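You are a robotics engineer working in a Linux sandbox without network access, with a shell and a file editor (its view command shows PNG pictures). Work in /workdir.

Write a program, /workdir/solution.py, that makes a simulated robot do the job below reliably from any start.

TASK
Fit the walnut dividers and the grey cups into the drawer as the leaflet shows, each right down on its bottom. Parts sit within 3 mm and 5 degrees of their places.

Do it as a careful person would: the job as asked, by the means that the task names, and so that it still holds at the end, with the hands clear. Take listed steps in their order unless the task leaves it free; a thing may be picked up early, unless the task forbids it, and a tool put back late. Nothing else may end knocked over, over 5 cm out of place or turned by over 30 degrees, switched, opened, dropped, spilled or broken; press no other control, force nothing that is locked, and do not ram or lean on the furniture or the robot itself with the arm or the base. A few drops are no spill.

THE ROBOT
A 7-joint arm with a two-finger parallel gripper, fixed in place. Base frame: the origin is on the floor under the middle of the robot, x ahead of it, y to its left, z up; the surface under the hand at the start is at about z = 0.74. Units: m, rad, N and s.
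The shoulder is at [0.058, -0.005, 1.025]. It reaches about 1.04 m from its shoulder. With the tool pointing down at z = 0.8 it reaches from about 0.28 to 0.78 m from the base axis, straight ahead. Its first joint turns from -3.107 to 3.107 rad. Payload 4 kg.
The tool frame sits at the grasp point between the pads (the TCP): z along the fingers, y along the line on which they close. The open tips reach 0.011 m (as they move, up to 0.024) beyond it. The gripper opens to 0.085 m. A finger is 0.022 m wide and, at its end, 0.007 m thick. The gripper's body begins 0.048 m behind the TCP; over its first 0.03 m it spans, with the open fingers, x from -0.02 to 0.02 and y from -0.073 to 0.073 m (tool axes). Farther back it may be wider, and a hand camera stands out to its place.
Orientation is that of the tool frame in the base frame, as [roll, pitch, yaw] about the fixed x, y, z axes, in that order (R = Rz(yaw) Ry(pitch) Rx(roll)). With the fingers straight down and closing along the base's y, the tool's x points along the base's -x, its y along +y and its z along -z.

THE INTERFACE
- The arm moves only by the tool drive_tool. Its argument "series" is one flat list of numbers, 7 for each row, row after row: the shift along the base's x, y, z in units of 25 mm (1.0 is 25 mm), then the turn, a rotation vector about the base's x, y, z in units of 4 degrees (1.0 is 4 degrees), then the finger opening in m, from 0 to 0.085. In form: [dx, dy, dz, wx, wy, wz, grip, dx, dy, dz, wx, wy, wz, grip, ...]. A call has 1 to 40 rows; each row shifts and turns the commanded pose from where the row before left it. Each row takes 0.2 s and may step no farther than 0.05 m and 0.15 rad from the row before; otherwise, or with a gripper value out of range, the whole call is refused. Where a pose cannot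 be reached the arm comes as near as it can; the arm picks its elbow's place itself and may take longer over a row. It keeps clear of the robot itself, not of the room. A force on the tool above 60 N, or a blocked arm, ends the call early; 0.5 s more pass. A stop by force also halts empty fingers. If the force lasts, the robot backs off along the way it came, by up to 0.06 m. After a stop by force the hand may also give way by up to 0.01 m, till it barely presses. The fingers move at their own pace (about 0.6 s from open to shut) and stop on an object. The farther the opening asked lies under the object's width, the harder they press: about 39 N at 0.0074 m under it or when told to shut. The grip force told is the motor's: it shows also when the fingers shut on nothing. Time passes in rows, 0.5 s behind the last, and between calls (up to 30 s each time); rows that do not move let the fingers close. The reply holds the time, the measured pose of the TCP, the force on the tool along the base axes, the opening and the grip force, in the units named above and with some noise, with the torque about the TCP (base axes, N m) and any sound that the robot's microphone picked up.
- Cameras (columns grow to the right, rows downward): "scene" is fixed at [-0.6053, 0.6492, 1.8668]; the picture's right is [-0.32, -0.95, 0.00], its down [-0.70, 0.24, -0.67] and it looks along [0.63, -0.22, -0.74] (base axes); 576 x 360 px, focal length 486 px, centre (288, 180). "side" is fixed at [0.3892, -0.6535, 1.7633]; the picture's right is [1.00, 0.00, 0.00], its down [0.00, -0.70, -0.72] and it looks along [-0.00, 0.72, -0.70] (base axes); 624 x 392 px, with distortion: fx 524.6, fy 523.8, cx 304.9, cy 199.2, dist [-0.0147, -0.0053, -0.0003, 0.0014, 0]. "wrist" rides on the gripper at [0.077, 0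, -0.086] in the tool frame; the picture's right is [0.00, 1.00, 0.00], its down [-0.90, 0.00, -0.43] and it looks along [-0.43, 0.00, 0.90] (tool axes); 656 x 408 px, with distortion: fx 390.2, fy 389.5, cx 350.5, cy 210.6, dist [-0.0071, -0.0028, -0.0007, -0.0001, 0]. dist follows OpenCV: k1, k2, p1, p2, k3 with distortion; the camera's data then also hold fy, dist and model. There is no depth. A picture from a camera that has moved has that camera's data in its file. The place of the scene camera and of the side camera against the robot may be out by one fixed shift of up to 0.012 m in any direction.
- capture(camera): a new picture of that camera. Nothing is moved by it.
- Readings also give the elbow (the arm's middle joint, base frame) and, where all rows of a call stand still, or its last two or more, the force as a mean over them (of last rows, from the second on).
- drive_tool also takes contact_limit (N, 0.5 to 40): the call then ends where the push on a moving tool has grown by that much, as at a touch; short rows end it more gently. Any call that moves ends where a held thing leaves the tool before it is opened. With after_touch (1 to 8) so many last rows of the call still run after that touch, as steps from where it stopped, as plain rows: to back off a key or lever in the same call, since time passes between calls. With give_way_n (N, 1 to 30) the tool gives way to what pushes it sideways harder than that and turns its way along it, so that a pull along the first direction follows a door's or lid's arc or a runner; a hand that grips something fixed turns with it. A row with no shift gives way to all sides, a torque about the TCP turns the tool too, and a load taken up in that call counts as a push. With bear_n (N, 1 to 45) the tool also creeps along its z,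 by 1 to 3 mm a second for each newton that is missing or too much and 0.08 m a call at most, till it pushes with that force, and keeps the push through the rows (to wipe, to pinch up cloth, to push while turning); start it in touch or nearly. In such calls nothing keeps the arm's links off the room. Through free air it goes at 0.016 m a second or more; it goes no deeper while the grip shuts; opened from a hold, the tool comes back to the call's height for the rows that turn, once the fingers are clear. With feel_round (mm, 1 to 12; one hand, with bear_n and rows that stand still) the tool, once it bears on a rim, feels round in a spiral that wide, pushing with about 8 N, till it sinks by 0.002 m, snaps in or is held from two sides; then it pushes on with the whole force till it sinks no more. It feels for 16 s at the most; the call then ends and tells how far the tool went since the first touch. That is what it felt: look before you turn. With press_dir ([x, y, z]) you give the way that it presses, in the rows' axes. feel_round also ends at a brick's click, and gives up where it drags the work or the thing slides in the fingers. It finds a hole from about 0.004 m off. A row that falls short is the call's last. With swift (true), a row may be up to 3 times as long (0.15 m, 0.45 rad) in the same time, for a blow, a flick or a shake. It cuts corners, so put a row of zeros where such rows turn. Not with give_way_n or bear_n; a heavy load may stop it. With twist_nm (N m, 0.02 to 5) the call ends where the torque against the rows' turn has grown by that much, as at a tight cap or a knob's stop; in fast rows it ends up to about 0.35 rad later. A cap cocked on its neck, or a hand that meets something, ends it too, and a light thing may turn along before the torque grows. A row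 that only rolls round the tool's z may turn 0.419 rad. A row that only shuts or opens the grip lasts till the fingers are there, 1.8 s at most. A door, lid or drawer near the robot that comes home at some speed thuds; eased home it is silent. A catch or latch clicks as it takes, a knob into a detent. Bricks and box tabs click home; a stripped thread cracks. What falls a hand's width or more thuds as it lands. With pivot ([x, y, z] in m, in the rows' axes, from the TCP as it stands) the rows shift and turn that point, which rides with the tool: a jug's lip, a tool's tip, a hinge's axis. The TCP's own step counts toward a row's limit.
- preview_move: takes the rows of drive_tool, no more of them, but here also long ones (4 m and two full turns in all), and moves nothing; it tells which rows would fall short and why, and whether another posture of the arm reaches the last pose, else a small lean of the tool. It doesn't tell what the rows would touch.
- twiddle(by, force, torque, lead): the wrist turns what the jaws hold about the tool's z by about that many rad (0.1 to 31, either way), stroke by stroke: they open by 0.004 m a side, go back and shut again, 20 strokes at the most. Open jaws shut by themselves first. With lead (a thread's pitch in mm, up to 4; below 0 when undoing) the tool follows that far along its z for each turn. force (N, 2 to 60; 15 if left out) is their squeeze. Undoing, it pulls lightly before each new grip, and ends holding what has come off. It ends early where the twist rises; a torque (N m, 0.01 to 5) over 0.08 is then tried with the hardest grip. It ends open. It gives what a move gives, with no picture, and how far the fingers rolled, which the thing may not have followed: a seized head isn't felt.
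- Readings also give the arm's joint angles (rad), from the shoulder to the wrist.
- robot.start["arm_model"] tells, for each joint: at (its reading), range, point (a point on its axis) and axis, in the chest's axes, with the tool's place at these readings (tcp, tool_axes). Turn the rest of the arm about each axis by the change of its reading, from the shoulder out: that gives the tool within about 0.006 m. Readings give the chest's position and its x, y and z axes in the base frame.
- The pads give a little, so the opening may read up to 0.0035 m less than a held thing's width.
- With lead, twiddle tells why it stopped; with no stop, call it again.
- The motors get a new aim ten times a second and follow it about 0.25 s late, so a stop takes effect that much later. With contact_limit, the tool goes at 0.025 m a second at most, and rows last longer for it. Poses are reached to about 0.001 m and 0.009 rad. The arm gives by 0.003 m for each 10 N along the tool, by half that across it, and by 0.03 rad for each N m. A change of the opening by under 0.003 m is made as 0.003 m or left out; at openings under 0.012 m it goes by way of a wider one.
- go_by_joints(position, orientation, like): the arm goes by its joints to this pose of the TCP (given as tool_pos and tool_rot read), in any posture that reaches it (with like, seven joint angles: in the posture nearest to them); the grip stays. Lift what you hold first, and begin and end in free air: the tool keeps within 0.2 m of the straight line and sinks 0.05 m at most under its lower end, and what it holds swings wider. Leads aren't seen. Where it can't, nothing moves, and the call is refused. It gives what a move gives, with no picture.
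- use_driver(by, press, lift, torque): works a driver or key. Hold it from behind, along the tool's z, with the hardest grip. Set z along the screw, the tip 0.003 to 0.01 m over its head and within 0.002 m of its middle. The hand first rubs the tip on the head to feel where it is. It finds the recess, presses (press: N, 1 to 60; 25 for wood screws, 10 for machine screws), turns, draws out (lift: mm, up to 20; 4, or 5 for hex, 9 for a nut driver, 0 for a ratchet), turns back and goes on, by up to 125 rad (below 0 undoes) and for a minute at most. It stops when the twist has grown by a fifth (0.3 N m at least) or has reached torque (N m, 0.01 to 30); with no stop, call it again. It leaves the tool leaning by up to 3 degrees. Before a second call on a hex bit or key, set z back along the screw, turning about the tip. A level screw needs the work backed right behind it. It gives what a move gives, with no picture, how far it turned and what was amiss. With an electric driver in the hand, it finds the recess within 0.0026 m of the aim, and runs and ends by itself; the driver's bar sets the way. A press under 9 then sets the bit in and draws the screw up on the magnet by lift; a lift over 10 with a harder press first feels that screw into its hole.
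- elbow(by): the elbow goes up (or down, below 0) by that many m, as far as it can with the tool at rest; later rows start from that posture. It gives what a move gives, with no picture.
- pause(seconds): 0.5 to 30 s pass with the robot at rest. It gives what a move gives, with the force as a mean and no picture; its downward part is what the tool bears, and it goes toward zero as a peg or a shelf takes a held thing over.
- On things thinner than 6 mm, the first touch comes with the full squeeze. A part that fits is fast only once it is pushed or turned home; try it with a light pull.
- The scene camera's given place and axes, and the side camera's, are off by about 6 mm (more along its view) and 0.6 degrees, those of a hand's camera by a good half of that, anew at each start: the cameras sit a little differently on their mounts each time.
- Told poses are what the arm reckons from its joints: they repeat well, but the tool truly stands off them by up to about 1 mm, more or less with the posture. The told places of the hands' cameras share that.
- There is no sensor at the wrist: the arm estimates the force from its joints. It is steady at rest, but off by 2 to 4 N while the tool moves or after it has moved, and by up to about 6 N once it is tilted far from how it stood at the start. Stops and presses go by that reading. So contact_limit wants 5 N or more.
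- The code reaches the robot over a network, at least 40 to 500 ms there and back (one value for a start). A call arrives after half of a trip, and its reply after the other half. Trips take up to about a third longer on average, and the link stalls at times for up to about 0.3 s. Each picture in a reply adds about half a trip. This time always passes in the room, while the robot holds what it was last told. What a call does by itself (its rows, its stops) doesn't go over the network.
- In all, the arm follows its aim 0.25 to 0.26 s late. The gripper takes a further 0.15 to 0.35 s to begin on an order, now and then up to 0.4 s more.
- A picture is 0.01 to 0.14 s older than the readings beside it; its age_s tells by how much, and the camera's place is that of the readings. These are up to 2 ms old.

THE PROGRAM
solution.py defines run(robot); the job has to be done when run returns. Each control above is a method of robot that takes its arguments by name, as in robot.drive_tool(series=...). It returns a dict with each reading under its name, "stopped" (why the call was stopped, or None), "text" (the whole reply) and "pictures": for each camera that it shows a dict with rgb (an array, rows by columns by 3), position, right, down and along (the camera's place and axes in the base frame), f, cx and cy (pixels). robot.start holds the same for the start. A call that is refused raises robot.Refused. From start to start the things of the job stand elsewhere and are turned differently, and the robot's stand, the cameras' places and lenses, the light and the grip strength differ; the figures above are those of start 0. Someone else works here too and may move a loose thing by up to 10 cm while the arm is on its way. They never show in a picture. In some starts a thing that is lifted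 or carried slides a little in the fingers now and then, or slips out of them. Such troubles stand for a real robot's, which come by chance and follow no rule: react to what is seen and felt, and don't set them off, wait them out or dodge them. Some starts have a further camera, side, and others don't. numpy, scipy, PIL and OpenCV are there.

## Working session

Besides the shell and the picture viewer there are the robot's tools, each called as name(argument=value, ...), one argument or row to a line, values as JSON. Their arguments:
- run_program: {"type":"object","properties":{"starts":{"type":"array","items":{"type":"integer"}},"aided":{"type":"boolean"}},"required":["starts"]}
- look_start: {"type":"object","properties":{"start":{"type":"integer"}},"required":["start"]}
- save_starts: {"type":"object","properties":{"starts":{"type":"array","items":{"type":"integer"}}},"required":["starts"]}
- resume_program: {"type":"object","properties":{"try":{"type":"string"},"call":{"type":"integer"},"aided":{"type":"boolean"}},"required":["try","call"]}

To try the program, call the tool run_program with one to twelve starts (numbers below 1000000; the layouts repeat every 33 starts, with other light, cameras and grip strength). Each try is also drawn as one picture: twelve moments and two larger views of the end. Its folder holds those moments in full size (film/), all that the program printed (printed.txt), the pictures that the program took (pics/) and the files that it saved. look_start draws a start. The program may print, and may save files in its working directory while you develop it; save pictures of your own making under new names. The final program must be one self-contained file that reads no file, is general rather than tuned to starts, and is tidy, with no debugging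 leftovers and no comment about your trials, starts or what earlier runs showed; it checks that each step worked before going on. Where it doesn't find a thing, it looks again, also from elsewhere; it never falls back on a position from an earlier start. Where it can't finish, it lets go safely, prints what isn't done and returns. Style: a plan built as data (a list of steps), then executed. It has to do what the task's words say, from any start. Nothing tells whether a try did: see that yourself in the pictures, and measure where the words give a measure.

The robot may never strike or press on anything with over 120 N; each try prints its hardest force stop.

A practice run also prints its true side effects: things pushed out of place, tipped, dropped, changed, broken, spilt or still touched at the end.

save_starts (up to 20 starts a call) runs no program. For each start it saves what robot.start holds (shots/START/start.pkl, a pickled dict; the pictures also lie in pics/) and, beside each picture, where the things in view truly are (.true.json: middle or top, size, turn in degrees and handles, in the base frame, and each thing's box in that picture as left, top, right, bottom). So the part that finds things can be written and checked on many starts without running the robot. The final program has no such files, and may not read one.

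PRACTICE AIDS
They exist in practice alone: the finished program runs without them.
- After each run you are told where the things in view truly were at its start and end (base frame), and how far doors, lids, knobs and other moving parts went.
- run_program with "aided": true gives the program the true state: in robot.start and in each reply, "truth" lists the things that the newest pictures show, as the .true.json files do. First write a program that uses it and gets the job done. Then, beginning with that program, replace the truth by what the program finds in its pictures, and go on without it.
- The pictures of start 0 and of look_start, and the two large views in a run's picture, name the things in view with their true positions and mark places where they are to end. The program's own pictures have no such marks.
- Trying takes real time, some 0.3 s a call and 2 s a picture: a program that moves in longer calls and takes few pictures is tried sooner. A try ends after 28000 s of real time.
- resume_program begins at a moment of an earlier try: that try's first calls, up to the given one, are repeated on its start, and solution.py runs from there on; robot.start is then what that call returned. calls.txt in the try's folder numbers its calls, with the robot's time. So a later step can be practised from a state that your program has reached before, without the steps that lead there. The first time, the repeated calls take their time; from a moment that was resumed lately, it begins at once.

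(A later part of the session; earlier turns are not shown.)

resume_program(
  try="039_start228",
  call=77,
)

```text
start 228: the program ran to its end; ended at 213 s after 13 calls; force stops 0; side effects: none; picture: runs/061_start228/film.png
truly, at the start (base frame, m): long divider middle [0.486, 0.512, 0.77], turned -44.0 degrees; long divider middle [0.514, 0.541, 0.77], turned -44.0 degrees; notched crossbar middle [0.165, 0.682, 0.77], turned -19.0 degrees; notched crossbar middle [0.205, 0.668, 0.77], turned -19.0 degrees; short divider middle [0.433, 0.114, 0.77], turned -38.0 degrees; short divider middle [0.469, 0.086, 0.77], turned -38.0 degrees; short divider middle [0.504, 0.058, 0.77], turned -38.0 degrees; short divider middle [0.547, 0.249, 0.77], turned -45.0 degrees; short divider middle [0.579, 0.218, 0.77], turned -45.0 degrees; short divider middle [0.611, 0.186, 0.77], turned -45.0 degrees; square cup middle [0.026, 0.509, 0.769], turned -49.0 degrees; square cup middle [-0.021, 0.708, 0.769], turned -44.0 degrees; square cup middle [0.031, 0.772, 0.769], turned -129.0 degrees; wide slotted block middle [0.469, 0.086, 0.751], turned -38.0 degrees; wide slotted block middle [0.579, 0.218, 0.751], turned -45.0 degrees; grooved drawer middle [0.332, 0.396, 0.786], turned -45.0 degrees
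truly, at the end (base frame, m): long divider middle [0.349, 0.428, 0.771], turned -45.0 degrees; long divider middle [0.301, 0.378, 0.771], turned -45.0 degrees; notched crossbar middle [0.165, 0.682, 0.77], turned -19.0 degrees; notched crossbar middle [0.205, 0.668, 0.77], turned -19.0 degrees; short divider middle [0.433, 0.114, 0.77], turned -38.0 degrees; short divider middle [0.469, 0.086, 0.77], turned -38.0 degrees; short divider middle [0.504, 0.058, 0.77], turned -38.0 degrees; short divider middle [0.579, 0.218, 0.77], turned -45.0 degrees; short divider middle [0.611, 0.186, 0.77], turned -45.0 degrees; square cup middle [0.026, 0.509, 0.769], turned -49.0 degrees; square cup middle [-0.021, 0.708, 0.769], turned -44.0 degrees; square cup middle [0.031, 0.772, 0.769], turned -129.0 degrees; grooved drawer middle [0.332, 0.396, 0.786], turned -45.0 degrees; long slotted block middle [0.499, 0.526, 0.751], turned 47.0 degrees; narrow slotted block middle [0.185, 0.675, 0.751], turned -19.0 degrees; wide slotted block middle [0.579, 0.218, 0.751], turned -45.0 degrees
```

```bash
cd /workdir/dev; awk -F'[# ]' '$2>=78' ../runs/061*/log.txt | grep -v '!!' | cut -c1-170; echo 039_start229 76 > case.txt
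```

```text
#78 p23   sink [0. 0.] False [ 0.16 -0.33 39.01 -0.06  1.69  0.02] [0.9 0.4 1.3]
#80 p24    follow 0.84 1.16 0.83 0.37
#80 p24   STUCK [60.31 41.92]
#82 p24   sink [1.1 0. ] False [ 0.98 -0.38  0.33  0.13 -0.02 -0.09] [-2.1 -0.8  1.9]
#86 p24   PRESS 0 True 0.06 [-0.5 -0.1  1.3] 
#90 p24 real 57.87 cpu 15.32
```

resume_program(
  try="039_start229",
  call=76,
)

```text
start 229: the program ran to its end; ended at 220 s after 13 calls; force stops 0; side effects: none; picture: runs/062_start229/film.png
truly, at the start (base frame, m): long divider middle [0.612, -0.141, 0.77], turned -94.0 degrees; long divider middle [0.652, -0.144, 0.77], turned -94.0 degrees; notched crossbar middle [0.525, 0.228, 0.77], turned -85.0 degrees; notched crossbar middle [0.529, 0.186, 0.77], turned -85.0 degrees; short divider middle [0.378, -0.365, 0.77], turned -77.0 degrees; short divider middle [0.388, -0.408, 0.77], turned -77.0 degrees; short divider middle [0.399, -0.452, 0.77], turned -77.0 degrees; short divider middle [0.573, -0.399, 0.77], turned -88.0 degrees; short divider middle [0.574, -0.444, 0.77], turned -88.0 degrees; short divider middle [0.576, -0.489, 0.77], turned -88.0 degrees; square cup middle [0.324, 0.205, 0.769], turned 11.0 degrees; square cup middle [0.372, 0.345, 0.769], turned 163.0 degrees; square cup middle [0.56, 0.352, 0.769], turned 80.0 degrees; grooved drawer middle [0.415, -0.105, 0.786], turned -90.0 degrees; long slotted block middle [0.632, -0.142, 0.751], turned -4.0 degrees; narrow slotted block middle [0.527, 0.207, 0.751], turned -85.0 degrees
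truly, at the end (base frame, m): long divider middle [0.449, -0.095, 0.771], turned -90.0 degrees; long divider middle [0.381, -0.096, 0.771], turned -90.0 degrees; notched crossbar middle [0.525, 0.228, 0.77], turned -85.0 degrees; notched crossbar middle [0.529, 0.186, 0.77], turned -85.0 degrees; short divider middle [0.378, -0.365, 0.77], turned -77.0 degrees; short divider middle [0.388, -0.408, 0.77], turned -77.0 degrees; short divider middle [0.399, -0.452, 0.77], turned -77.0 degrees; short divider middle [0.573, -0.399, 0.77], turned -88.0 degrees; short divider middle [0.574, -0.444, 0.77], turned -88.0 degrees; short divider middle [0.576, -0.489, 0.77], turned -88.0 degrees; square cup middle [0.324, 0.205, 0.769], turned 11.0 degrees; square cup middle [0.372, 0.345, 0.769], turned 163.0 degrees; square cup middle [0.56, 0.352, 0.769], turned 80.0 degrees; grooved drawer middle [0.415, -0.105, 0.786], turned -90.0 degrees; long slotted block middle [0.632, -0.142, 0.751], turned -4.0 degrees; wide slotted block middle [0.388, -0.408, 0.751], turned -77.0 degrees
```

```bash
cd /workdir/dev; awk -F'[# ]' '$2>=77' ../runs/062*/log.txt | grep -v '!!' | cut -c1-170; echo 039_start201 80 > case.txt
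```

```text
#77 p23   sink [0. 0.] False [ 0.19  0.01 35.26  0.07  1.29 -0.01] [0.  0.3 2.4]
#79 p24    follow 0.91 0.86 0.86 -0.38
#79 p24   STUCK [54.49 40.84]
#81 p24   sink [1.1 0. ] False [ 0.81  0.05 -0.31  0.01 -0.14  0.05] [0.4 1.4 2.1]
#85 p24   PRESS 0 True 0.25 [-0.3  1.2  1. ] 
#89 p24 real 68.4 cpu 17.37
```

resume_program(
  try="039_start201",
  call=80,
)

```text
start 201: the program ran to its end; ended at 208 s after 13 calls; force stops 0; side effects: none; picture: runs/063_start201/film.png
truly, at the start (base frame, m): long divider middle [0.394, 0.583, 0.77], turned -35.0 degrees; long divider middle [0.417, 0.615, 0.77], turned -35.0 degrees; notched crossbar middle [0.083, 0.649, 0.77], turned -51.0 degrees; notched crossbar middle [0.11, 0.616, 0.77], turned -51.0 degrees; short divider middle [0.414, 0.174, 0.77], turned -6.0 degrees; short divider middle [0.459, 0.17, 0.77], turned -6.0 degrees; short divider middle [0.504, 0.165, 0.77], turned -6.0 degrees; short divider middle [0.643, 0.348, 0.77], turned -63.0 degrees; short divider middle [0.663, 0.308, 0.77], turned -63.0 degrees; short divider middle [0.683, 0.268, 0.77], turned -63.0 degrees; square cup middle [-0.012, 0.671, 0.769], turned -47.0 degrees; square cup middle [0.052, 0.729, 0.769], turned -61.0 degrees; square cup middle [0.194, 0.829, 0.769], turned 81.0 degrees; grooved drawer middle [0.297, 0.432, 0.786], turned -45.0 degrees; narrow slotted block middle [0.096, 0.633, 0.751], turned -51.0 degrees; long slotted block middle [0.405, 0.599, 0.751], turned 55.0 degrees
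truly, at the end (base frame, m): long divider middle [0.315, 0.463, 0.771], turned -45.0 degrees; long divider middle [0.265, 0.414, 0.771], turned -45.0 degrees; notched crossbar middle [0.083, 0.649, 0.77], turned -51.0 degrees; notched crossbar middle [0.11, 0.616, 0.77], turned -51.0 degrees; short divider middle [0.414, 0.174, 0.77], turned -6.0 degrees; short divider middle [0.459, 0.17, 0.77], turned -6.0 degrees; short divider middle [0.504, 0.165, 0.77], turned -6.0 degrees; short divider middle [0.643, 0.348, 0.77], turned -63.0 degrees; short divider middle [0.663, 0.308, 0.77], turned -63.0 degrees; short divider middle [0.683, 0.268, 0.77], turned -63.0 degrees; square cup middle [-0.012, 0.671, 0.769], turned -47.0 degrees; square cup middle [0.052, 0.729, 0.769], turned -61.0 degrees; square cup middle [0.194, 0.829, 0.769], turned 81.0 degrees; grooved drawer middle [0.297, 0.432, 0.786], turned -45.0 degrees; long slotted block middle [0.405, 0.598, 0.751], turned 55.0 degrees; wide slotted block middle [0.459, 0.17, 0.751], turned -6.0 degrees
```

```bash
cd /workdir/dev; awk -F'[# ]' '$2>=81' ../runs/063*/log.txt | grep -v '!!' | cut -c1-170
```

```text
#81 p23   sink [0. 0.] False [-0.54  0.22 36.14  0.35 -0.94  0.26] [-2.3  0.9  1. ]
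#83 p24    follow 0.88 -1.54 0.85 -0.34
#83 p24   STUCK [40.79 55.16]
#85 p24   sink [-1.1  0. ] False [-0.7   0.2  -0.02  0.1   0.26  0.04] [ 2.  -0.3  1.4]
#89 p24   PRESS 0 True -0.0 [-1.3  0.6  0.8] 
#93 p24 real 60.03 cpu 16.64
```

```bash
cd /workdir/dev; ls -lt | head -20; python3 strip.py /workdir/solution.py; python3 -m py_compile /workdir/solution.py && echo compiled; grep -nE 'note|mark\(|open\(' /workdir/solution.py; wc /workdir/solution.py; diff clean_050.py /workdir/solution.py
```

```text
total 1044
-rw-r--r-- 1 agent agent    16 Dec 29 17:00 case.txt
-rw-r--r-- 1 agent agent 92129 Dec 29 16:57 sol.py
-rw-r--r-- 1 agent agent  1250 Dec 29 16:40 xreplay.py
-rw-r--r-- 1 agent agent 88699 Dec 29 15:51 clean_050.py
-rw-r--r-- 1 agent agent   621 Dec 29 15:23 fin2.py
-rw-r--r-- 1 agent agent 88612 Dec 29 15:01 clean_046.py
-rw-r--r-- 1 agent agent   780 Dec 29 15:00 t68.py
-rw-r--r-- 1 agent agent   596 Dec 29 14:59 t67.py
-rw-r--r-- 1 agent agent  1788 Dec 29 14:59 a.out
-rw-r--r-- 1 agent agent   963 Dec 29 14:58 b.out
-rw-r--r-- 1 agent agent   524 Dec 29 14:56 t66.py
-rw-r--r-- 1 agent agent   142 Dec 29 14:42 xleaf.py
-rw-r--r-- 1 agent agent  1467 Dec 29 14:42 resume.py
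-rw-r--r-- 1 agent agent  1109 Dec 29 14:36 t65.py
-rw-r--r-- 1 agent agent  1942 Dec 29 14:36 t61.py
-rw-r--r-- 1 agent agent  1040 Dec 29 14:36 t30.py
-rw-r--r-- 1 agent agent  2619 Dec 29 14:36 rec.py
-rw-r--r-- 1 agent agent   774 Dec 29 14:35 t64.py
-rw-r--r-- 1 agent agent   623 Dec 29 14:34 t63.py
used once: []
lines 1735 longest 120 over 125: 0
compiled
 1735 11443 89251 /workdir/solution.py
1328,1332c1328,1340
<         """Down till the part meets the floor, or as far as the fingers may go."""
<         lowest = FLOOR - self.load.slid + (self.load.grasp.spare or -3 * MM)
<         rows = self.arm.rows_to(self.at(min(FLOOR + 16 * MM, self.height())), 4 * MM)
<         rows += [self.at(height) for height in np.arange(lowest, min(FLOOR + 16 * MM, self.height()), 1.5 * MM)[::-1]]
<         self.arm.drive(rows, contact_limit=GENTLE)
---
>         """Down till the part meets the floor, or as far as the fingers may go. If it sticks, it is set level again."""
>         for away in (1.1, 0.6, 0.6, 0.6):           # mm from the end that rubs in its groove
>             lowest = FLOOR - self.load.slid + (self.load.grasp.spare or -3 * MM)
>             near = min(FLOOR + 16 * MM, self.height())
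>             rows = [self.at(height) for height in np.arange(lowest, near, 1.5 * MM)[::-1]]
>             self.arm.drive(self.arm.rows_to(self.at(near), 4 * MM) + rows, contact_limit=GENTLE)
>             if self.height() < FLOOR + self.load.grasp.spare + 12 * MM:
>                 return
>             self.arm.line(raised(self.arm.aim, 4 * MM), 2 * MM, rest=1)
>             self.load.follow(self.arm.look(), [(self.job.filled, self.job.drawer)])
>             self.shift = self.shift - (away * MM * np.sign(np.diff(self.ends())[0]), 0)
>             self.steer_by_load()
>             self.arm.line(self.at(self.height()), rest=1)
```

```bash
cd /workdir; cp solution.py dev/clean_064.py; md5sum solution.py; cat dev/fin2.py
```

```text
8e85f93242fe9d6c1c90de1ca6eb0f12  solution.py
import numpy as np,sys
P=[np.array(p,float) for p in ([(0,34.5),(0,-34.5)],[(132,0),(66,0)],[(0,0),(-132,0),(-66,-69),(0,69),(-66,69),(-132,69)],[(99,-69),(99,69),(165,0)])]
for l in sys.stdin:
    if not l.strip(): continue
    n,x,y,a,*s=l.split(); x,y,a=float(x),float(y),np.radians(float(a)); R=np.array([[np.cos(a),-np.sin(a)],[np.sin(a),np.cos(a)]])
    q=(np.array(s,float).reshape(-1,2)-(x,y))@R*1000+(9.35,0); out=[]
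    for g,p in zip(np.split(q,[2,4,10]),P):
        d=np.linalg.norm(g[:,None]-p,axis=2); assert sorted(d.argmin(1))==list(range(len(p))); out.append(d.min(1).max())
    print(n,np.round(out,1))
```

run_program(
  starts=[700,701,702,703,704,705,706,707,708,709,710,711],
  aided=false,
)

```text
start 700: the program ran to its end; ended at 668 s after 333 calls; force stops 0; side effects: none; picture: runs/064_start700/film.png
truly, at the start (base frame, m): long divider middle [0.641, -0.159, 0.77], turned -91.0 degrees; long divider middle [0.681, -0.16, 0.77], turned -91.0 degrees; notched crossbar middle [0.564, 0.181, 0.77], turned -105.0 degrees; notched crossbar middle [0.553, 0.141, 0.77], turned -105.0 degrees; short divider middle [0.376, -0.423, 0.77], turned -76.0 degrees; short divider middle [0.387, -0.466, 0.77], turned -76.0 degrees; short divider middle [0.398, -0.51, 0.77], turned -76.0 degrees; short divider middle [0.661, -0.461, 0.77], turned -116.0 degrees; short divider middle [0.642, -0.501, 0.77], turned -116.0 degrees; short divider middle [0.623, -0.542, 0.77], turned -116.0 degrees; square cup middle [0.372, 0.19, 0.769], turned 117.0 degrees; square cup middle [0.45, 0.29, 0.769], turned 104.0 degrees; square cup middle [0.685, 0.299, 0.769], turned 89.0 degrees; narrow slotted block middle [0.559, 0.161, 0.751], turned -105.0 degrees; grooved drawer middle [0.465, -0.155, 0.786], turned -90.0 degrees; long slotted block middle [0.661, -0.16, 0.751], turned -1.0 degrees
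truly, at the end (base frame, m): long divider middle [0.5, -0.145, 0.771], turned -90.0 degrees; long divider middle [0.431, -0.145, 0.771], turned -90.0 degrees; notched crossbar middle [0.465, -0.211, 0.771], turned -90.0 degrees; notched crossbar middle [0.465, -0.277, 0.771], turned -90.0 degrees; short divider middle [0.396, -0.08, 0.771], turned -90.0 degrees; short divider middle [0.465, -0.145, 0.771], turned -90.0 degrees; short divider middle [0.465, -0.013, 0.771], turned -90.0 degrees; short divider middle [0.534, -0.146, 0.771], turned -90.0 degrees; short divider middle [0.535, -0.079, 0.771], turned -90.0 degrees; short divider middle [0.534, -0.013, 0.771], turned -90.0 degrees; square cup middle [0.396, -0.245, 0.778], turned 90.0 degrees; square cup middle [0.534, -0.245, 0.778], turned 90.0 degrees; square cup middle [0.466, -0.311, 0.778], turned 0.0 degrees; grooved drawer middle [0.465, -0.155, 0.786], turned -90.0 degrees; wide slotted block middle [0.387, -0.465, 0.751], turned -75.0 degrees; long slotted block middle [0.661, -0.16, 0.751], turned -1.0 degrees
Setback with a short divider of panel 5: the short divider does not go in.

start 701: the program ran to its end; ended at 612 s after 304 calls; force stops 0; side effects: none; picture: runs/064_start701/film.png
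truly, at the start (base frame, m): long divider middle [0.636, -0.163, 0.77], turned -94.0 degrees; long divider middle [0.675, -0.165, 0.77], turned -94.0 degrees; notched crossbar middle [0.585, 0.171, 0.77], turned -63.0 degrees; notched crossbar middle [0.605, 0.134, 0.77], turned -63.0 degrees; short divider middle [0.472, -0.424, 0.77], turned -94.0 degrees; short divider middle [0.469, -0.468, 0.77], turned -94.0 degrees; short divider middle [0.466, -0.513, 0.77], turned -94.0 degrees; short divider middle [0.628, -0.42, 0.77], turned -113.0 degrees; short divider middle [0.61, -0.461, 0.77], turned -113.0 degrees; short divider middle [0.592, -0.502, 0.77], turned -113.0 degrees; square cup middle [0.397, 0.259, 0.769], turned -31.0 degrees; square cup middle [0.501, 0.316, 0.769], turned 84.0 degrees; square cup middle [0.622, 0.383, 0.769], turned 0.0 degrees; narrow slotted block middle [0.595, 0.153, 0.751], turned -63.0 degrees; grooved drawer middle [0.465, -0.155, 0.786], turned -90.0 degrees; long slotted block middle [0.655, -0.164, 0.751], turned -4.0 degrees
truly, at the end (base frame, m): long divider middle [0.499, -0.145, 0.771], turned -90.0 degrees; long divider middle [0.43, -0.145, 0.771], turned -90.0 degrees; notched crossbar middle [0.465, -0.277, 0.771], turned -90.0 degrees; notched crossbar middle [0.465, -0.211, 0.771], turned -90.0 degrees; short divider middle [0.465, -0.145, 0.771], turned -90.0 degrees; short divider middle [0.395, -0.079, 0.771], turned -90.0 degrees; short divider middle [0.535, -0.079, 0.771], turned -90.0 degrees; short divider middle [0.465, -0.013, 0.771], turned -90.0 degrees; short divider middle [0.534, -0.145, 0.771], turned -90.0 degrees; short divider middle [0.535, -0.014, 0.771], turned -90.0 degrees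; square cup middle [0.396, -0.243, 0.778], turned -91.0 degrees; square cup middle [0.533, -0.244, 0.778], turned 90.0 degrees; square cup middle [0.465, -0.309, 0.778], turned -90.0 degrees; grooved drawer middle [0.465, -0.155, 0.786], turned -90.0 degrees; wide slotted block middle [0.469, -0.468, 0.751], turned -94.0 degrees; wide slotted block middle [0.61, -0.46, 0.751], turned -113.0 degrees

start 702: the program ran to its end; ended at 579 s after 306 calls; force stops 0; side effects: none; picture: runs/064_start702/film.png
truly, at the start (base frame, m): long divider middle [0.597, -0.076, 0.77], turned -102.0 degrees; long divider middle [0.636, -0.084, 0.77], turned -102.0 degrees; notched crossbar middle [0.569, 0.224, 0.77], turned -106.0 degrees; notched crossbar middle [0.558, 0.184, 0.77], turned -106.0 degrees; short divider middle [0.339, -0.413, 0.77], turned -68.0 degrees; short divider middle [0.356, -0.454, 0.77], turned -68.0 degrees; short divider middle [0.373, -0.496, 0.77], turned -68.0 degrees; short divider middle [0.472, -0.442, 0.77], turned -81.0 degrees; short divider middle [0.479, -0.486, 0.77], turned -81.0 degrees; short divider middle [0.486, -0.531, 0.77], turned -81.0 degrees; square cup middle [0.37, 0.21, 0.769], turned 171.0 degrees; square cup middle [0.322, 0.327, 0.769], turned 121.0 degrees; square cup middle [0.653, 0.345, 0.769], turned -105.0 degrees; wide slotted block middle [0.356, -0.454, 0.751], turned -68.0 degrees; grooved drawer middle [0.415, -0.105, 0.786], turned -90.0 degrees; wide slotted block middle [0.479, -0.486, 0.751], turned -81.0 degrees
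truly, at the end (base frame, m): long divider middle [0.449, -0.095, 0.771], turned -90.0 degrees; long divider middle [0.38, -0.095, 0.771], turned -90.0 degrees; notched crossbar middle [0.415, -0.161, 0.771], turned -90.0 degrees; notched crossbar middle [0.415, -0.227, 0.771], turned -90.0 degrees; short divider middle [0.414, -0.095, 0.771], turned -90.0 degrees; short divider middle [0.415, 0.037, 0.771], turned -90.0 degrees; short divider middle [0.484, -0.029, 0.771], turned -90.0 degrees; short divider middle [0.346, -0.029, 0.771], turned -90.0 degrees; short divider middle [0.484, -0.095, 0.771], turned -90.0 degrees; short divider middle [0.484, 0.037, 0.771], turned -90.0 degrees; square cup middle [0.482, -0.195, 0.778], turned 179.0 degrees; square cup middle [0.346, -0.193, 0.778], turned 90.0 degrees; square cup middle [0.415, -0.261, 0.778], turned 90.0 degrees; grooved drawer middle [0.415, -0.105, 0.786], turned -90.0 degrees; wide slotted block middle [0.356, -0.453, 0.751], turned -67.0 degrees; wide slotted block middle [0.479, -0.485, 0.751], turned -81.0 degrees

start 703: the program ran to its end; ended at 657 s after 338 calls; force stops 0; side effects: none; picture: runs/064_start703/film.png
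truly, at the start (base frame, m): long divider middle [0.706, -0.015, 0.77], turned -102.0 degrees; long divider middle [0.745, -0.023, 0.77], turned -102.0 degrees; notched crossbar middle [0.629, 0.379, 0.77], turned -73.0 degrees; notched crossbar middle [0.641, 0.338, 0.77], turned -73.0 degrees; short divider middle [0.491, -0.245, 0.77], turned -102.0 degrees; short divider middle [0.481, -0.289, 0.77], turned -102.0 degrees; short divider middle [0.472, -0.333, 0.77], turned -102.0 degrees; short divider middle [0.609, -0.249, 0.77], turned -99.0 degrees; short divider middle [0.602, -0.294, 0.77], turned -99.0 degrees; short divider middle [0.595, -0.338, 0.77], turned -99.0 degrees; square cup middle [0.441, 0.479, 0.769], turned -3.0 degrees; square cup middle [0.525, 0.592, 0.769], turned 164.0 degrees; square cup middle [0.713, 0.571, 0.769], turned 169.0 degrees; grooved drawer middle [0.515, 0.045, 0.786], turned -90.0 degrees; wide slotted block middle [0.481, -0.289, 0.751], turned -102.0 degrees; wide slotted block middle [0.602, -0.294, 0.751], turned -99.0 degrees
truly, at the end (base frame, m): long divider middle [0.549, 0.055, 0.771], turned -90.0 degrees; long divider middle [0.48, 0.054, 0.771], turned -90.0 degrees; notched crossbar middle [0.515, -0.011, 0.771], turned -90.0 degrees; notched crossbar middle [0.515, -0.077, 0.771], turned -90.0 degrees; short divider middle [0.514, 0.055, 0.771], turned -90.0 degrees; short divider middle [0.515, 0.186, 0.771], turned -90.0 degrees; short divider middle [0.446, 0.12, 0.771], turned -90.0 degrees; short divider middle [0.584, 0.054, 0.771], turned -90.0 degrees; short divider middle [0.584, 0.121, 0.771], turned -90.0 degrees; short divider middle [0.585, 0.187, 0.771], turned -90.0 degrees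; square cup middle [0.447, -0.045, 0.778], turned -90.0 degrees; square cup middle [0.584, -0.045, 0.778], turned 90.0 degrees; square cup middle [0.516, -0.11, 0.778], turned 0.0 degrees; grooved drawer middle [0.515, 0.045, 0.786], turned -90.0 degrees; wide slotted block middle [0.481, -0.289, 0.751], turned -102.0 degrees; wide slotted block middle [0.602, -0.294, 0.751], turned -99.0 degrees
Setback with a cup of panel 6: the fingers did not close on the cup.

start 704: the program ran to its end; ended at 595 s after 314 calls; force stops 0; side effects: none; picture: runs/064_start704/film.png
truly, at the start (base frame, m): long divider middle [0.637, 0.126, 0.77], turned -81.0 degrees; long divider middle [0.677, 0.133, 0.77], turned -81.0 degrees; notched crossbar middle [0.56, 0.453, 0.77], turned -81.0 degrees; notched crossbar middle [0.566, 0.412, 0.77], turned -81.0 degrees; short divider middle [0.347, -0.129, 0.77], turned -93.0 degrees; short divider middle [0.345, -0.174, 0.77], turned -93.0 degrees; short divider middle [0.342, -0.219, 0.77], turned -93.0 degrees; short divider middle [0.586, -0.137, 0.77], turned -60.0 degrees; short divider middle [0.608, -0.176, 0.77], turned -60.0 degrees; short divider middle [0.63, -0.215, 0.77], turned -60.0 degrees; square cup middle [0.366, 0.564, 0.769], turned -64.0 degrees; square cup middle [0.499, 0.548, 0.769], turned -87.0 degrees; square cup middle [0.518, 0.668, 0.769], turned -158.0 degrees; narrow slotted block middle [0.563, 0.433, 0.751], turned -81.0 degrees; grooved drawer middle [0.465, 0.145, 0.786], turned -90.0 degrees
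truly, at the end (base frame, m): long divider middle [0.499, 0.155, 0.771], turned -90.0 degrees; long divider middle [0.43, 0.155, 0.771], turned -90.0 degrees; notched crossbar middle [0.465, 0.089, 0.771], turned -90.0 degrees; notched crossbar middle [0.465, 0.023, 0.771], turned -90.0 degrees; short divider middle [0.465, 0.155, 0.771], turned -90.0 degrees; short divider middle [0.465, 0.287, 0.771], turned -90.0 degrees; short divider middle [0.396, 0.221, 0.771], turned -90.0 degrees; short divider middle [0.534, 0.155, 0.771], turned -90.0 degrees; short divider middle [0.534, 0.221, 0.771], turned -90.0 degrees; short divider middle [0.534, 0.287, 0.771], turned -90.0 degrees; square cup middle [0.396, 0.058, 0.778], turned -90.0 degrees; square cup middle [0.536, 0.056, 0.778], turned 180.0 degrees; square cup middle [0.466, -0.01, 0.778], turned 90.0 degrees; grooved drawer middle [0.465, 0.145, 0.786], turned -90.0 degrees; wide slotted block middle [0.345, -0.174, 0.751], turned -93.0 degrees; wide slotted block middle [0.608, -0.175, 0.751], turned -60.0 degrees

start 705: the program ran to its end; ended at 601 s after 297 calls; force stops 0; side effects: none; picture: runs/064_start705/film.png
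truly, at the start (base frame, m): long divider middle [0.599, 0.074, 0.77], turned -101.0 degrees; long divider middle [0.638, 0.067, 0.77], turned -101.0 degrees; notched crossbar middle [0.494, 0.34, 0.77], turned -96.0 degrees; notched crossbar middle [0.49, 0.298, 0.77], turned -96.0 degrees; short divider middle [0.416, -0.224, 0.77], turned -88.0 degrees; short divider middle [0.417, -0.269, 0.77], turned -88.0 degrees; short divider middle [0.419, -0.313, 0.77], turned -88.0 degrees; short divider middle [0.507, -0.256, 0.77], turned -56.0 degrees; short divider middle [0.532, -0.293, 0.77], turned -56.0 degrees; short divider middle [0.557, -0.33, 0.77], turned -56.0 degrees; square cup middle [0.336, 0.398, 0.769], turned -172.0 degrees; square cup middle [0.62, 0.544, 0.769], turned 0.0 degrees; square cup middle [0.457, 0.428, 0.769], turned -144.0 degrees; narrow slotted block middle [0.492, 0.319, 0.751], turned -96.0 degrees; grooved drawer middle [0.415, 0.045, 0.786], turned -90.0 degrees
truly, at the end (base frame, m): long divider middle [0.449, 0.055, 0.771], turned -90.0 degrees; long divider middle [0.38, 0.055, 0.771], turned -90.0 degrees; notched crossbar middle [0.415, -0.011, 0.771], turned -90.0 degrees; notched crossbar middle [0.415, -0.077, 0.771], turned -90.0 degrees; short divider middle [0.415, 0.055, 0.771], turned -90.0 degrees; short divider middle [0.415, 0.187, 0.771], turned -90.0 degrees; short divider middle [0.345, 0.121, 0.771], turned -90.0 degrees; short divider middle [0.485, 0.055, 0.771], turned -90.0 degrees; short divider middle [0.484, 0.121, 0.771], turned -90.0 degrees; short divider middle [0.484, 0.187, 0.771], turned -90.0 degrees; square cup middle [0.346, -0.043, 0.778], turned 90.0 degrees; square cup middle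 [0.415, -0.11, 0.778], turned -90.0 degrees; square cup middle [0.485, -0.043, 0.778], turned 179.0 degrees; grooved drawer middle [0.415, 0.045, 0.786], turned -90.0 degrees; wide slotted block middle [0.417, -0.268, 0.751], turned -88.0 degrees; wide slotted block middle [0.531, -0.293, 0.751], turned -56.0 degrees

start 706: the program ran to its end; ended at 570 s after 309 calls; force stops 0; side effects: none; picture: runs/064_start706/film.png
truly, at the start (base frame, m): long divider middle [0.371, 0.515, 0.77], turned -45.0 degrees; long divider middle [0.399, 0.544, 0.77], turned -45.0 degrees; notched crossbar middle [0.066, 0.635, 0.77], turned -61.0 degrees; notched crossbar middle [0.086, 0.599, 0.77], turned -61.0 degrees; short divider middle [0.459, 0.121, 0.77], turned -8.0 degrees; short divider middle [0.503, 0.114, 0.77], turned -8.0 degrees; short divider middle [0.548, 0.108, 0.77], turned -8.0 degrees; short divider middle [0.588, 0.363, 0.77], turned -44.0 degrees; short divider middle [0.621, 0.332, 0.77], turned -44.0 degrees; short divider middle [0.653, 0.3, 0.77], turned -44.0 degrees; square cup middle [-0.043, 0.522, 0.769], turned 134.0 degrees; square cup middle [-0.116, 0.663, 0.769], turned -166.0 degrees; square cup middle [-0.003, 0.688, 0.769], turned 96.0 degrees; grooved drawer middle [0.261, 0.396, 0.786], turned -45.0 degrees; narrow slotted block middle [0.076, 0.617, 0.751], turned -61.0 degrees
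truly, at the end (base frame, m): long divider middle [0.279, 0.427, 0.771], turned -45.0 degrees; long divider middle [0.23, 0.379, 0.771], turned -45.0 degrees; notched crossbar middle [0.301, 0.357, 0.771], turned -45.0 degrees; notched crossbar middle [0.348, 0.31, 0.771], turned -45.0 degrees; short divider middle [0.254, 0.403, 0.771], turned -45.0 degrees; short divider middle [0.161, 0.496, 0.771], turned -45.0 degrees; short divider middle [0.303, 0.452, 0.771], turned -45.0 degrees; short divider middle [0.159, 0.401, 0.771], turned -45.0 degrees; short divider middle [0.257, 0.499, 0.771], turned -45.0 degrees; short divider middle [0.21, 0.545, 0.771], turned -45.0 degrees; square cup middle [0.275, 0.284, 0.778], turned 45.0 degrees; square cup middle [0.373, 0.382, 0.778], turned 137.0 degrees; square cup middle [0.371, 0.286, 0.778], turned -44.0 degrees; grooved drawer middle [0.261, 0.396, 0.786], turned -45.0 degrees; wide slotted block middle [0.503, 0.114, 0.751], turned -8.0 degrees; long slotted block middle [0.385, 0.529, 0.751], turned 46.0 degrees

start 707: the program ran to its end; ended at 607 s after 308 calls; force stops 0; side effects: none; picture: runs/064_start707/film.png
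truly, at the start (base frame, m): long divider middle [0.468, 0.451, 0.77], turned -39.0 degrees; long divider middle [0.493, 0.482, 0.77], turned -39.0 degrees; notched crossbar middle [0.107, 0.609, 0.77], turned -45.0 degrees; notched crossbar middle [0.136, 0.579, 0.77], turned -45.0 degrees; short divider middle [0.492, 0.138, 0.77], turned -72.0 degrees; short divider middle [0.506, 0.095, 0.77], turned -72.0 degrees; short divider middle [0.521, 0.052, 0.77], turned -72.0 degrees; short divider middle [0.577, 0.235, 0.77], turned -51.0 degrees; short divider middle [0.605, 0.2, 0.77], turned -51.0 degrees; short divider middle [0.633, 0.165, 0.77], turned -51.0 degrees; square cup middle [0.005, 0.626, 0.769], turned 142.0 degrees; square cup middle [-0.111, 0.63, 0.769], turned -121.0 degrees; square cup middle [0.143, 0.772, 0.769], turned -177.0 degrees; grooved drawer middle [0.296, 0.361, 0.786], turned -45.0 degrees; long slotted block middle [0.48, 0.466, 0.751], turned 51.0 degrees; wide slotted block middle [0.506, 0.095, 0.751], turned -72.0 degrees
truly, at the end (base frame, m): long divider middle [0.314, 0.392, 0.771], turned -45.0 degrees; long divider middle [0.266, 0.344, 0.771], turned -45.0 degrees; notched crossbar middle [0.336, 0.321, 0.771], turned -45.0 degrees; notched crossbar middle [0.383, 0.275, 0.771], turned -45.0 degrees; short divider middle [0.29, 0.368, 0.771], turned -45.0 degrees; short divider middle [0.196, 0.461, 0.771], turned -45.0 degrees; short divider middle [0.195, 0.366, 0.771], turned -45.0 degrees; short divider middle [0.339, 0.417, 0.771], turned -45.0 degrees; short divider middle [0.292, 0.464, 0.771], turned -45.0 degrees; short divider middle [0.246, 0.51, 0.771], turned -45.0 degrees; square cup middle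 [0.312, 0.25, 0.778], turned 135.0 degrees; square cup middle [0.408, 0.347, 0.778], turned 134.0 degrees; square cup middle [0.406, 0.251, 0.778], turned 45.0 degrees; grooved drawer middle [0.297, 0.361, 0.786], turned -45.0 degrees; wide slotted block middle [0.506, 0.095, 0.751], turned -72.0 degrees; wide slotted block middle [0.605, 0.2, 0.751], turned -51.0 degrees

start 708: the program ran to its end; ended at 647 s after 333 calls; force stops 0; side effects: none; picture: runs/064_start708/film.png
truly, at the start (base frame, m): long divider middle [0.559, -0.366, 0.77], turned -143.0 degrees; long divider middle [0.583, -0.398, 0.77], turned -143.0 degrees; notched crossbar middle [0.69, -0.07, 0.77], turned -120.0 degrees; notched crossbar middle [0.669, -0.106, 0.77], turned -120.0 degrees; short divider middle [0.178, -0.477, 0.77], turned -126.0 degrees; short divider middle [0.151, -0.514, 0.77], turned -126.0 degrees; short divider middle [0.125, -0.55, 0.77], turned -126.0 degrees; short divider middle [0.308, -0.574, 0.77], turned -111.0 degrees; short divider middle [0.292, -0.616, 0.77], turned -111.0 degrees; short divider middle [0.276, -0.658, 0.77], turned -111.0 degrees; square cup middle [0.607, 0.072, 0.769], turned 55.0 degrees; square cup middle [0.746, 0.05, 0.769], turned 20.0 degrees; square cup middle [0.921, -0.061, 0.769], turned 64.0 degrees; grooved drawer middle [0.396, -0.261, 0.786], turned -135.0 degrees; narrow slotted block middle [0.679, -0.088, 0.751], turned -120.0 degrees; long slotted block middle [0.571, -0.382, 0.751], turned -53.0 degrees
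truly, at the end (base frame, m): long divider middle [0.427, -0.279, 0.771], turned -135.0 degrees; long divider middle [0.378, -0.23, 0.771], turned -135.0 degrees; notched crossbar middle [0.356, -0.301, 0.771], turned -135.0 degrees; notched crossbar middle [0.31, -0.348, 0.771], turned -135.0 degrees; short divider middle [0.403, -0.255, 0.771], turned -135.0 degrees; short divider middle [0.496, -0.161, 0.771], turned -135.0 degrees; short divider middle [0.4, -0.159, 0.771], turned -135.0 degrees; short divider middle [0.452, -0.303, 0.771], turned -135.0 degrees; short divider middle [0.499, -0.257, 0.771], turned -135.0 degrees; short divider middle [0.545, -0.21, 0.771], turned -135.0 degrees; square cup middle [0.284, -0.276, 0.778], turned 45.0 degrees; square cup middle [0.382, -0.374, 0.778], turned -45.0 degrees; square cup middle [0.287, -0.371, 0.778], turned -45.0 degrees; grooved drawer middle [0.396, -0.261, 0.786], turned -135.0 degrees; wide slotted block middle [0.151, -0.513, 0.751], turned -126.0 degrees; wide slotted block middle [0.292, -0.616, 0.751], turned -110.0 degrees
Setback with a cup of panel 6: the arm was stopped on its way: stopped in row 6: the held thing left the tool; the commanded pose is now the measured one.

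start 709: the program ran to its end; ended at 566 s after 306 calls; force stops 0; side effects: none; picture: runs/064_start709/film.png
truly, at the start (base frame, m): long divider middle [0.464, 0.537, 0.77], turned -52.0 degrees; long divider middle [0.496, 0.562, 0.77], turned -52.0 degrees; notched crossbar middle [0.152, 0.69, 0.77], turned -38.0 degrees; notched crossbar middle [0.185, 0.664, 0.77], turned -38.0 degrees; short divider middle [0.513, 0.183, 0.77], turned -47.0 degrees; short divider middle [0.544, 0.15, 0.77], turned -47.0 degrees; short divider middle [0.575, 0.117, 0.77], turned -47.0 degrees; short divider middle [0.659, 0.271, 0.77], turned -68.0 degrees; short divider middle [0.676, 0.229, 0.77], turned -68.0 degrees; short divider middle [0.693, 0.188, 0.77], turned -68.0 degrees; square cup middle [-0.011, 0.813, 0.769], turned 36.0 degrees; square cup middle [0.086, 0.725, 0.769], turned -46.0 degrees; square cup middle [0.256, 0.851, 0.769], turned -172.0 degrees; wide slotted block middle [0.544, 0.15, 0.751], turned -47.0 degrees; grooved drawer middle [0.332, 0.396, 0.786], turned -45.0 degrees; wide slotted block middle [0.676, 0.229, 0.751], turned -68.0 degrees
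truly, at the end (base frame, m): long divider middle [0.35, 0.428, 0.771], turned -45.0 degrees; long divider middle [0.301, 0.379, 0.771], turned -45.0 degrees; notched crossbar middle [0.372, 0.357, 0.771], turned -45.0 degrees; notched crossbar middle [0.419, 0.31, 0.771], turned -45.0 degrees; short divider middle [0.325, 0.403, 0.771], turned -45.0 degrees; short divider middle [0.232, 0.497, 0.771], turned -45.0 degrees; short divider middle [0.23, 0.402, 0.771], turned -45.0 degrees; short divider middle [0.374, 0.452, 0.771], turned -45.0 degrees; short divider middle [0.328, 0.499, 0.771], turned -45.0 degrees; short divider middle [0.281, 0.546, 0.771], turned -45.0 degrees; square cup middle [0.444, 0.382, 0.778], turned -46.0 degrees; square cup middle [0.346, 0.285, 0.778], turned -43.0 degrees; square cup middle [0.442, 0.287, 0.778], turned 46.0 degrees; grooved drawer middle [0.332, 0.396, 0.786], turned -45.0 degrees; wide slotted block middle [0.544, 0.15, 0.751], turned -47.0 degrees; wide slotted block middle [0.675, 0.231, 0.751], turned -67.0 degrees

start 710: the program ran to its end; ended at 608 s after 310 calls; force stops 0; side effects: none; picture: runs/064_start710/film.png
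truly, at the start (base frame, m): long divider middle [0.482, 0.499, 0.77], turned -55.0 degrees; long divider middle [0.515, 0.522, 0.77], turned -55.0 degrees; notched crossbar middle [0.139, 0.685, 0.77], turned -39.0 degrees; notched crossbar middle [0.172, 0.659, 0.77], turned -39.0 degrees; short divider middle [0.505, 0.166, 0.77], turned -43.0 degrees; short divider middle [0.538, 0.135, 0.77], turned -43.0 degrees; short divider middle [0.571, 0.105, 0.77], turned -43.0 degrees; short divider middle [0.59, 0.209, 0.77], turned -23.0 degrees; short divider middle [0.632, 0.192, 0.77], turned -23.0 degrees; short divider middle [0.673, 0.174, 0.77], turned -23.0 degrees; square cup middle [0.015, 0.59, 0.769], turned -34.0 degrees; square cup middle [0.029, 0.78, 0.769], turned 164.0 degrees; square cup middle [0.224, 0.832, 0.769], turned -50.0 degrees; narrow slotted block middle [0.156, 0.672, 0.751], turned -39.0 degrees; grooved drawer middle [0.332, 0.396, 0.786], turned -45.0 degrees
truly, at the end (base frame, m): long divider middle [0.35, 0.428, 0.771], turned -45.0 degrees; long divider middle [0.301, 0.379, 0.771], turned -45.0 degrees; notched crossbar middle [0.372, 0.357, 0.771], turned -45.0 degrees; notched crossbar middle [0.419, 0.31, 0.771], turned -45.0 degrees; short divider middle [0.325, 0.403, 0.771], turned -45.0 degrees; short divider middle [0.232, 0.497, 0.771], turned -45.0 degrees; short divider middle [0.23, 0.401, 0.771], turned -45.0 degrees; short divider middle [0.374, 0.453, 0.771], turned -45.0 degrees; short divider middle [0.327, 0.499, 0.771], turned -45.0 degrees; short divider middle [0.281, 0.546, 0.771], turned -45.0 degrees; square cup middle [0.347, 0.285, 0.778], turned -44.0 degrees; square cup middle [0.446,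 0.382, 0.778], turned 135.0 degrees; square cup middle [0.443, 0.287, 0.778], turned -135.0 degrees; grooved drawer middle [0.332, 0.396, 0.786], turned -45.0 degrees; wide slotted block middle [0.538, 0.135, 0.751], turned -43.0 degrees; wide slotted block middle [0.631, 0.192, 0.751], turned -22.0 degrees

start 711: the program ran to its end; ended at 579 s after 303 calls; force stops 0; side effects: none; picture: runs/064_start711/film.png
truly, at the start (base frame, m): long divider middle [0.577, 0.019, 0.77], turned -92.0 degrees; long divider middle [0.617, 0.018, 0.77], turned -92.0 degrees; notched crossbar middle [0.501, 0.445, 0.77], turned -78.0 degrees; notched crossbar middle [0.51, 0.404, 0.77], turned -78.0 degrees; short divider middle [0.328, -0.159, 0.77], turned -56.0 degrees; short divider middle [0.354, -0.196, 0.77], turned -56.0 degrees; short divider middle [0.379, -0.233, 0.77], turned -56.0 degrees; short divider middle [0.505, -0.144, 0.77], turned -104.0 degrees; short divider middle [0.494, -0.187, 0.77], turned -104.0 degrees; short divider middle [0.483, -0.231, 0.77], turned -104.0 degrees; square cup middle [0.293, 0.627, 0.769], turned 110.0 degrees; square cup middle [0.552, 0.525, 0.769], turned -70.0 degrees; square cup middle [0.387, 0.63, 0.769], turned 25.0 degrees; grooved drawer middle [0.415, 0.145, 0.786], turned -90.0 degrees; narrow slotted block middle [0.506, 0.424, 0.751], turned -78.0 degrees; long slotted block middle [0.597, 0.019, 0.751], turned -2.0 degrees
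truly, at the end (base frame, m): long divider middle [0.449, 0.155, 0.771], turned -90.0 degrees; long divider middle [0.38, 0.155, 0.771], turned -90.0 degrees; notched crossbar middle [0.415, 0.089, 0.771], turned -90.0 degrees; notched crossbar middle [0.415, 0.023, 0.771], turned -90.0 degrees; short divider middle [0.415, 0.287, 0.771], turned -90.0 degrees; short divider middle [0.484, 0.221, 0.771], turned -90.0 degrees; short divider middle [0.484, 0.287, 0.771], turned -90.0 degrees; short divider middle [0.415, 0.155, 0.771], turned -90.0 degrees; short divider middle [0.346, 0.221, 0.771], turned -90.0 degrees; short divider middle [0.484, 0.155, 0.771], turned -90.0 degrees; square cup middle [0.347, 0.057, 0.778], turned -1.0 degrees; square cup middle [0.485, 0.057, 0.778], turned -90.0 degrees; square cup middle [0.415, -0.009, 0.778], turned -90.0 degrees; grooved drawer middle [0.415, 0.145, 0.786], turned -90.0 degrees; long slotted block middle [0.595, 0.019, 0.751], turned -2.0 degrees; wide slotted block middle [0.495, -0.186, 0.751], turned -104.0 degrees
```

```bash
cd /workdir/dev; python3 fin2.py <<E
700 0.465 -0.155 -90 0.5 -0.145 0.431 -0.145 0.465 -0.211 0.465 -0.277 0.396 -0.08 0.465 -0.145 0.465 -0.013 0.534 -0.146 0.535 -0.079 0.534 -0.013 0.396 -0.245 0.534 -0.245 0.466 -0.311
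701 0.465 -0.155 -90 0.499 -0.145 0.43 -0.145 0.465 -0.277 0.465 -0.211 0.465 -0.145 0.395 -0.079 0.535 -0.079 0.465 -0.013 0.534 -0.145 0.535 -0.014 0.396 -0.243 0.533 -0.244 0.465 -0.309
702 0.415 -0.105 -90 0.449 -0.095 0.38 -0.095 0.415 -0.161 0.415 -0.227 0.414 -0.095 0.415 0.037 0.484 -0.029 0.346 -0.029 0.484 -0.095 0.484 0.037 0.482 -0.195 0.346 -0.193 0.415 -0.261
703 0.515 0.045 -90 0.549 0.055 0.48 0.054 0.515 -0.011 0.515 -0.077 0.514 0.055 0.515 0.186 0.446 0.12 0.584 0.054 0.584 0.121 0.585 0.187 0.447 -0.045 0.584 -0.045 0.516 -0.11
704 0.465 0.145 -90 0.499 0.155 0.43 0.155 0.465 0.089 0.465 0.023 0.465 0.155 0.465 0.287 0.396 0.221 0.534 0.155 0.534 0.221 0.534 0.287 0.396 0.058 0.536 0.056 0.466 -0.01
705 0.415 0.045 -90 0.449 0.055 0.38 0.055 0.415 -0.011 0.415 -0.077 0.415 0.055 0.415 0.187 0.345 0.121 0.485 0.055 0.484 0.121 0.484 0.187 0.346 -0.043 0.415 -0.11 0.485 -0.043
706 0.261 0.396 -45 0.279 0.427 0.23 0.379 0.301 0.357 0.348 0.31 0.254 0.403 0.161 0.496 0.303 0.452 0.159 0.401 0.257 0.499 0.21 0.545 0.275 0.284 0.373 0.382 0.371 0.286
707 0.297 0.361 -45 0.314 0.392 0.266 0.344 0.336 0.321 0.383 0.275 0.29 0.368 0.196 0.461 0.195 0.366 0.339 0.417 0.292 0.464 0.246 0.51 0.312 0.25 0.408 0.347 0.406 0.251
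708 0.396 -0.261 -135 0.427 -0.279 0.378 -0.23 0.356 -0.301 0.31 -0.348 0.403 -0.255 0.496 -0.161 0.4 -0.159 0.452 -0.303 0.499 -0.257 0.545 -0.21 0.284 -0.276 0.382 -0.374 0.287 -0.371
709 0.332 0.396 -45 0.35 0.428 0.301 0.379 0.372 0.357 0.419 0.31 0.325 0.403 0.232 0.497 0.23 0.402 0.374 0.452 0.328 0.499 0.281 0.546 0.444 0.382 0.346 0.285 0.442 0.287
710 0.332 0.396 -45 0.35 0.428 0.301 0.379 0.372 0.357 0.419 0.31 0.325 0.403 0.232 0.497 0.23 0.401 0.374 0.453 0.327 0.499 0.281 0.546 0.347 0.285 0.446 0.382 0.443 0.287
711 0.415 0.145 -90 0.449 0.155 0.38 0.155 0.415 0.089 0.415 0.023 0.415 0.287 0.484 0.221 0.484 0.287 0.415 0.155 0.346 0.221 0.484 0.155 0.347 0.057 0.485 0.057 0.415 -0.009
E
cd ../runs; for s in 700 703 708; do echo == $s; cat 064_start$s/printed.txt; done; for d in 064_start7*; do echo $d $(wc -l < $d/printed.txt); done
```

```text
700 [0.8 0.7 1.2 1.1]
701 [0.8 0.7 1.2 1.7]
702 [0.8 0.6 1.2 2. ]
703 [0.8 0.7 1.2 1.2]
704 [0.8 0.7 0.7 2.7]
705 [0.8 0.7 1.2 1.9]
706 [0.8 1.1 1.1 0.6]
707 [0.8 1.1 1.1 1.3]
708 [0.2 0.8 1.1 1.1]
709 [1.  1.1 1.5 1.3]
710 [1.  1.1 1.6 1.9]
711 [0.8 0.7 0.7 1.9]
== 700
Setback with a short divider of panel 5: the short divider does not go in.
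== 703
Setback with a cup of panel 6: the fingers did not close on the cup.
== 708
Setback with a cup of panel 6: the arm was stopped on its way: stopped in row 6: the held thing left the tool; the commanded pose is now the measured one.
064_start700 1
064_start701 0
064_start702 0
064_start703 1
064_start704 0
064_start705 0
064_start706 0
064_start707 0
064_start708 1
064_start709 0
064_start710 0
064_start711 0
```

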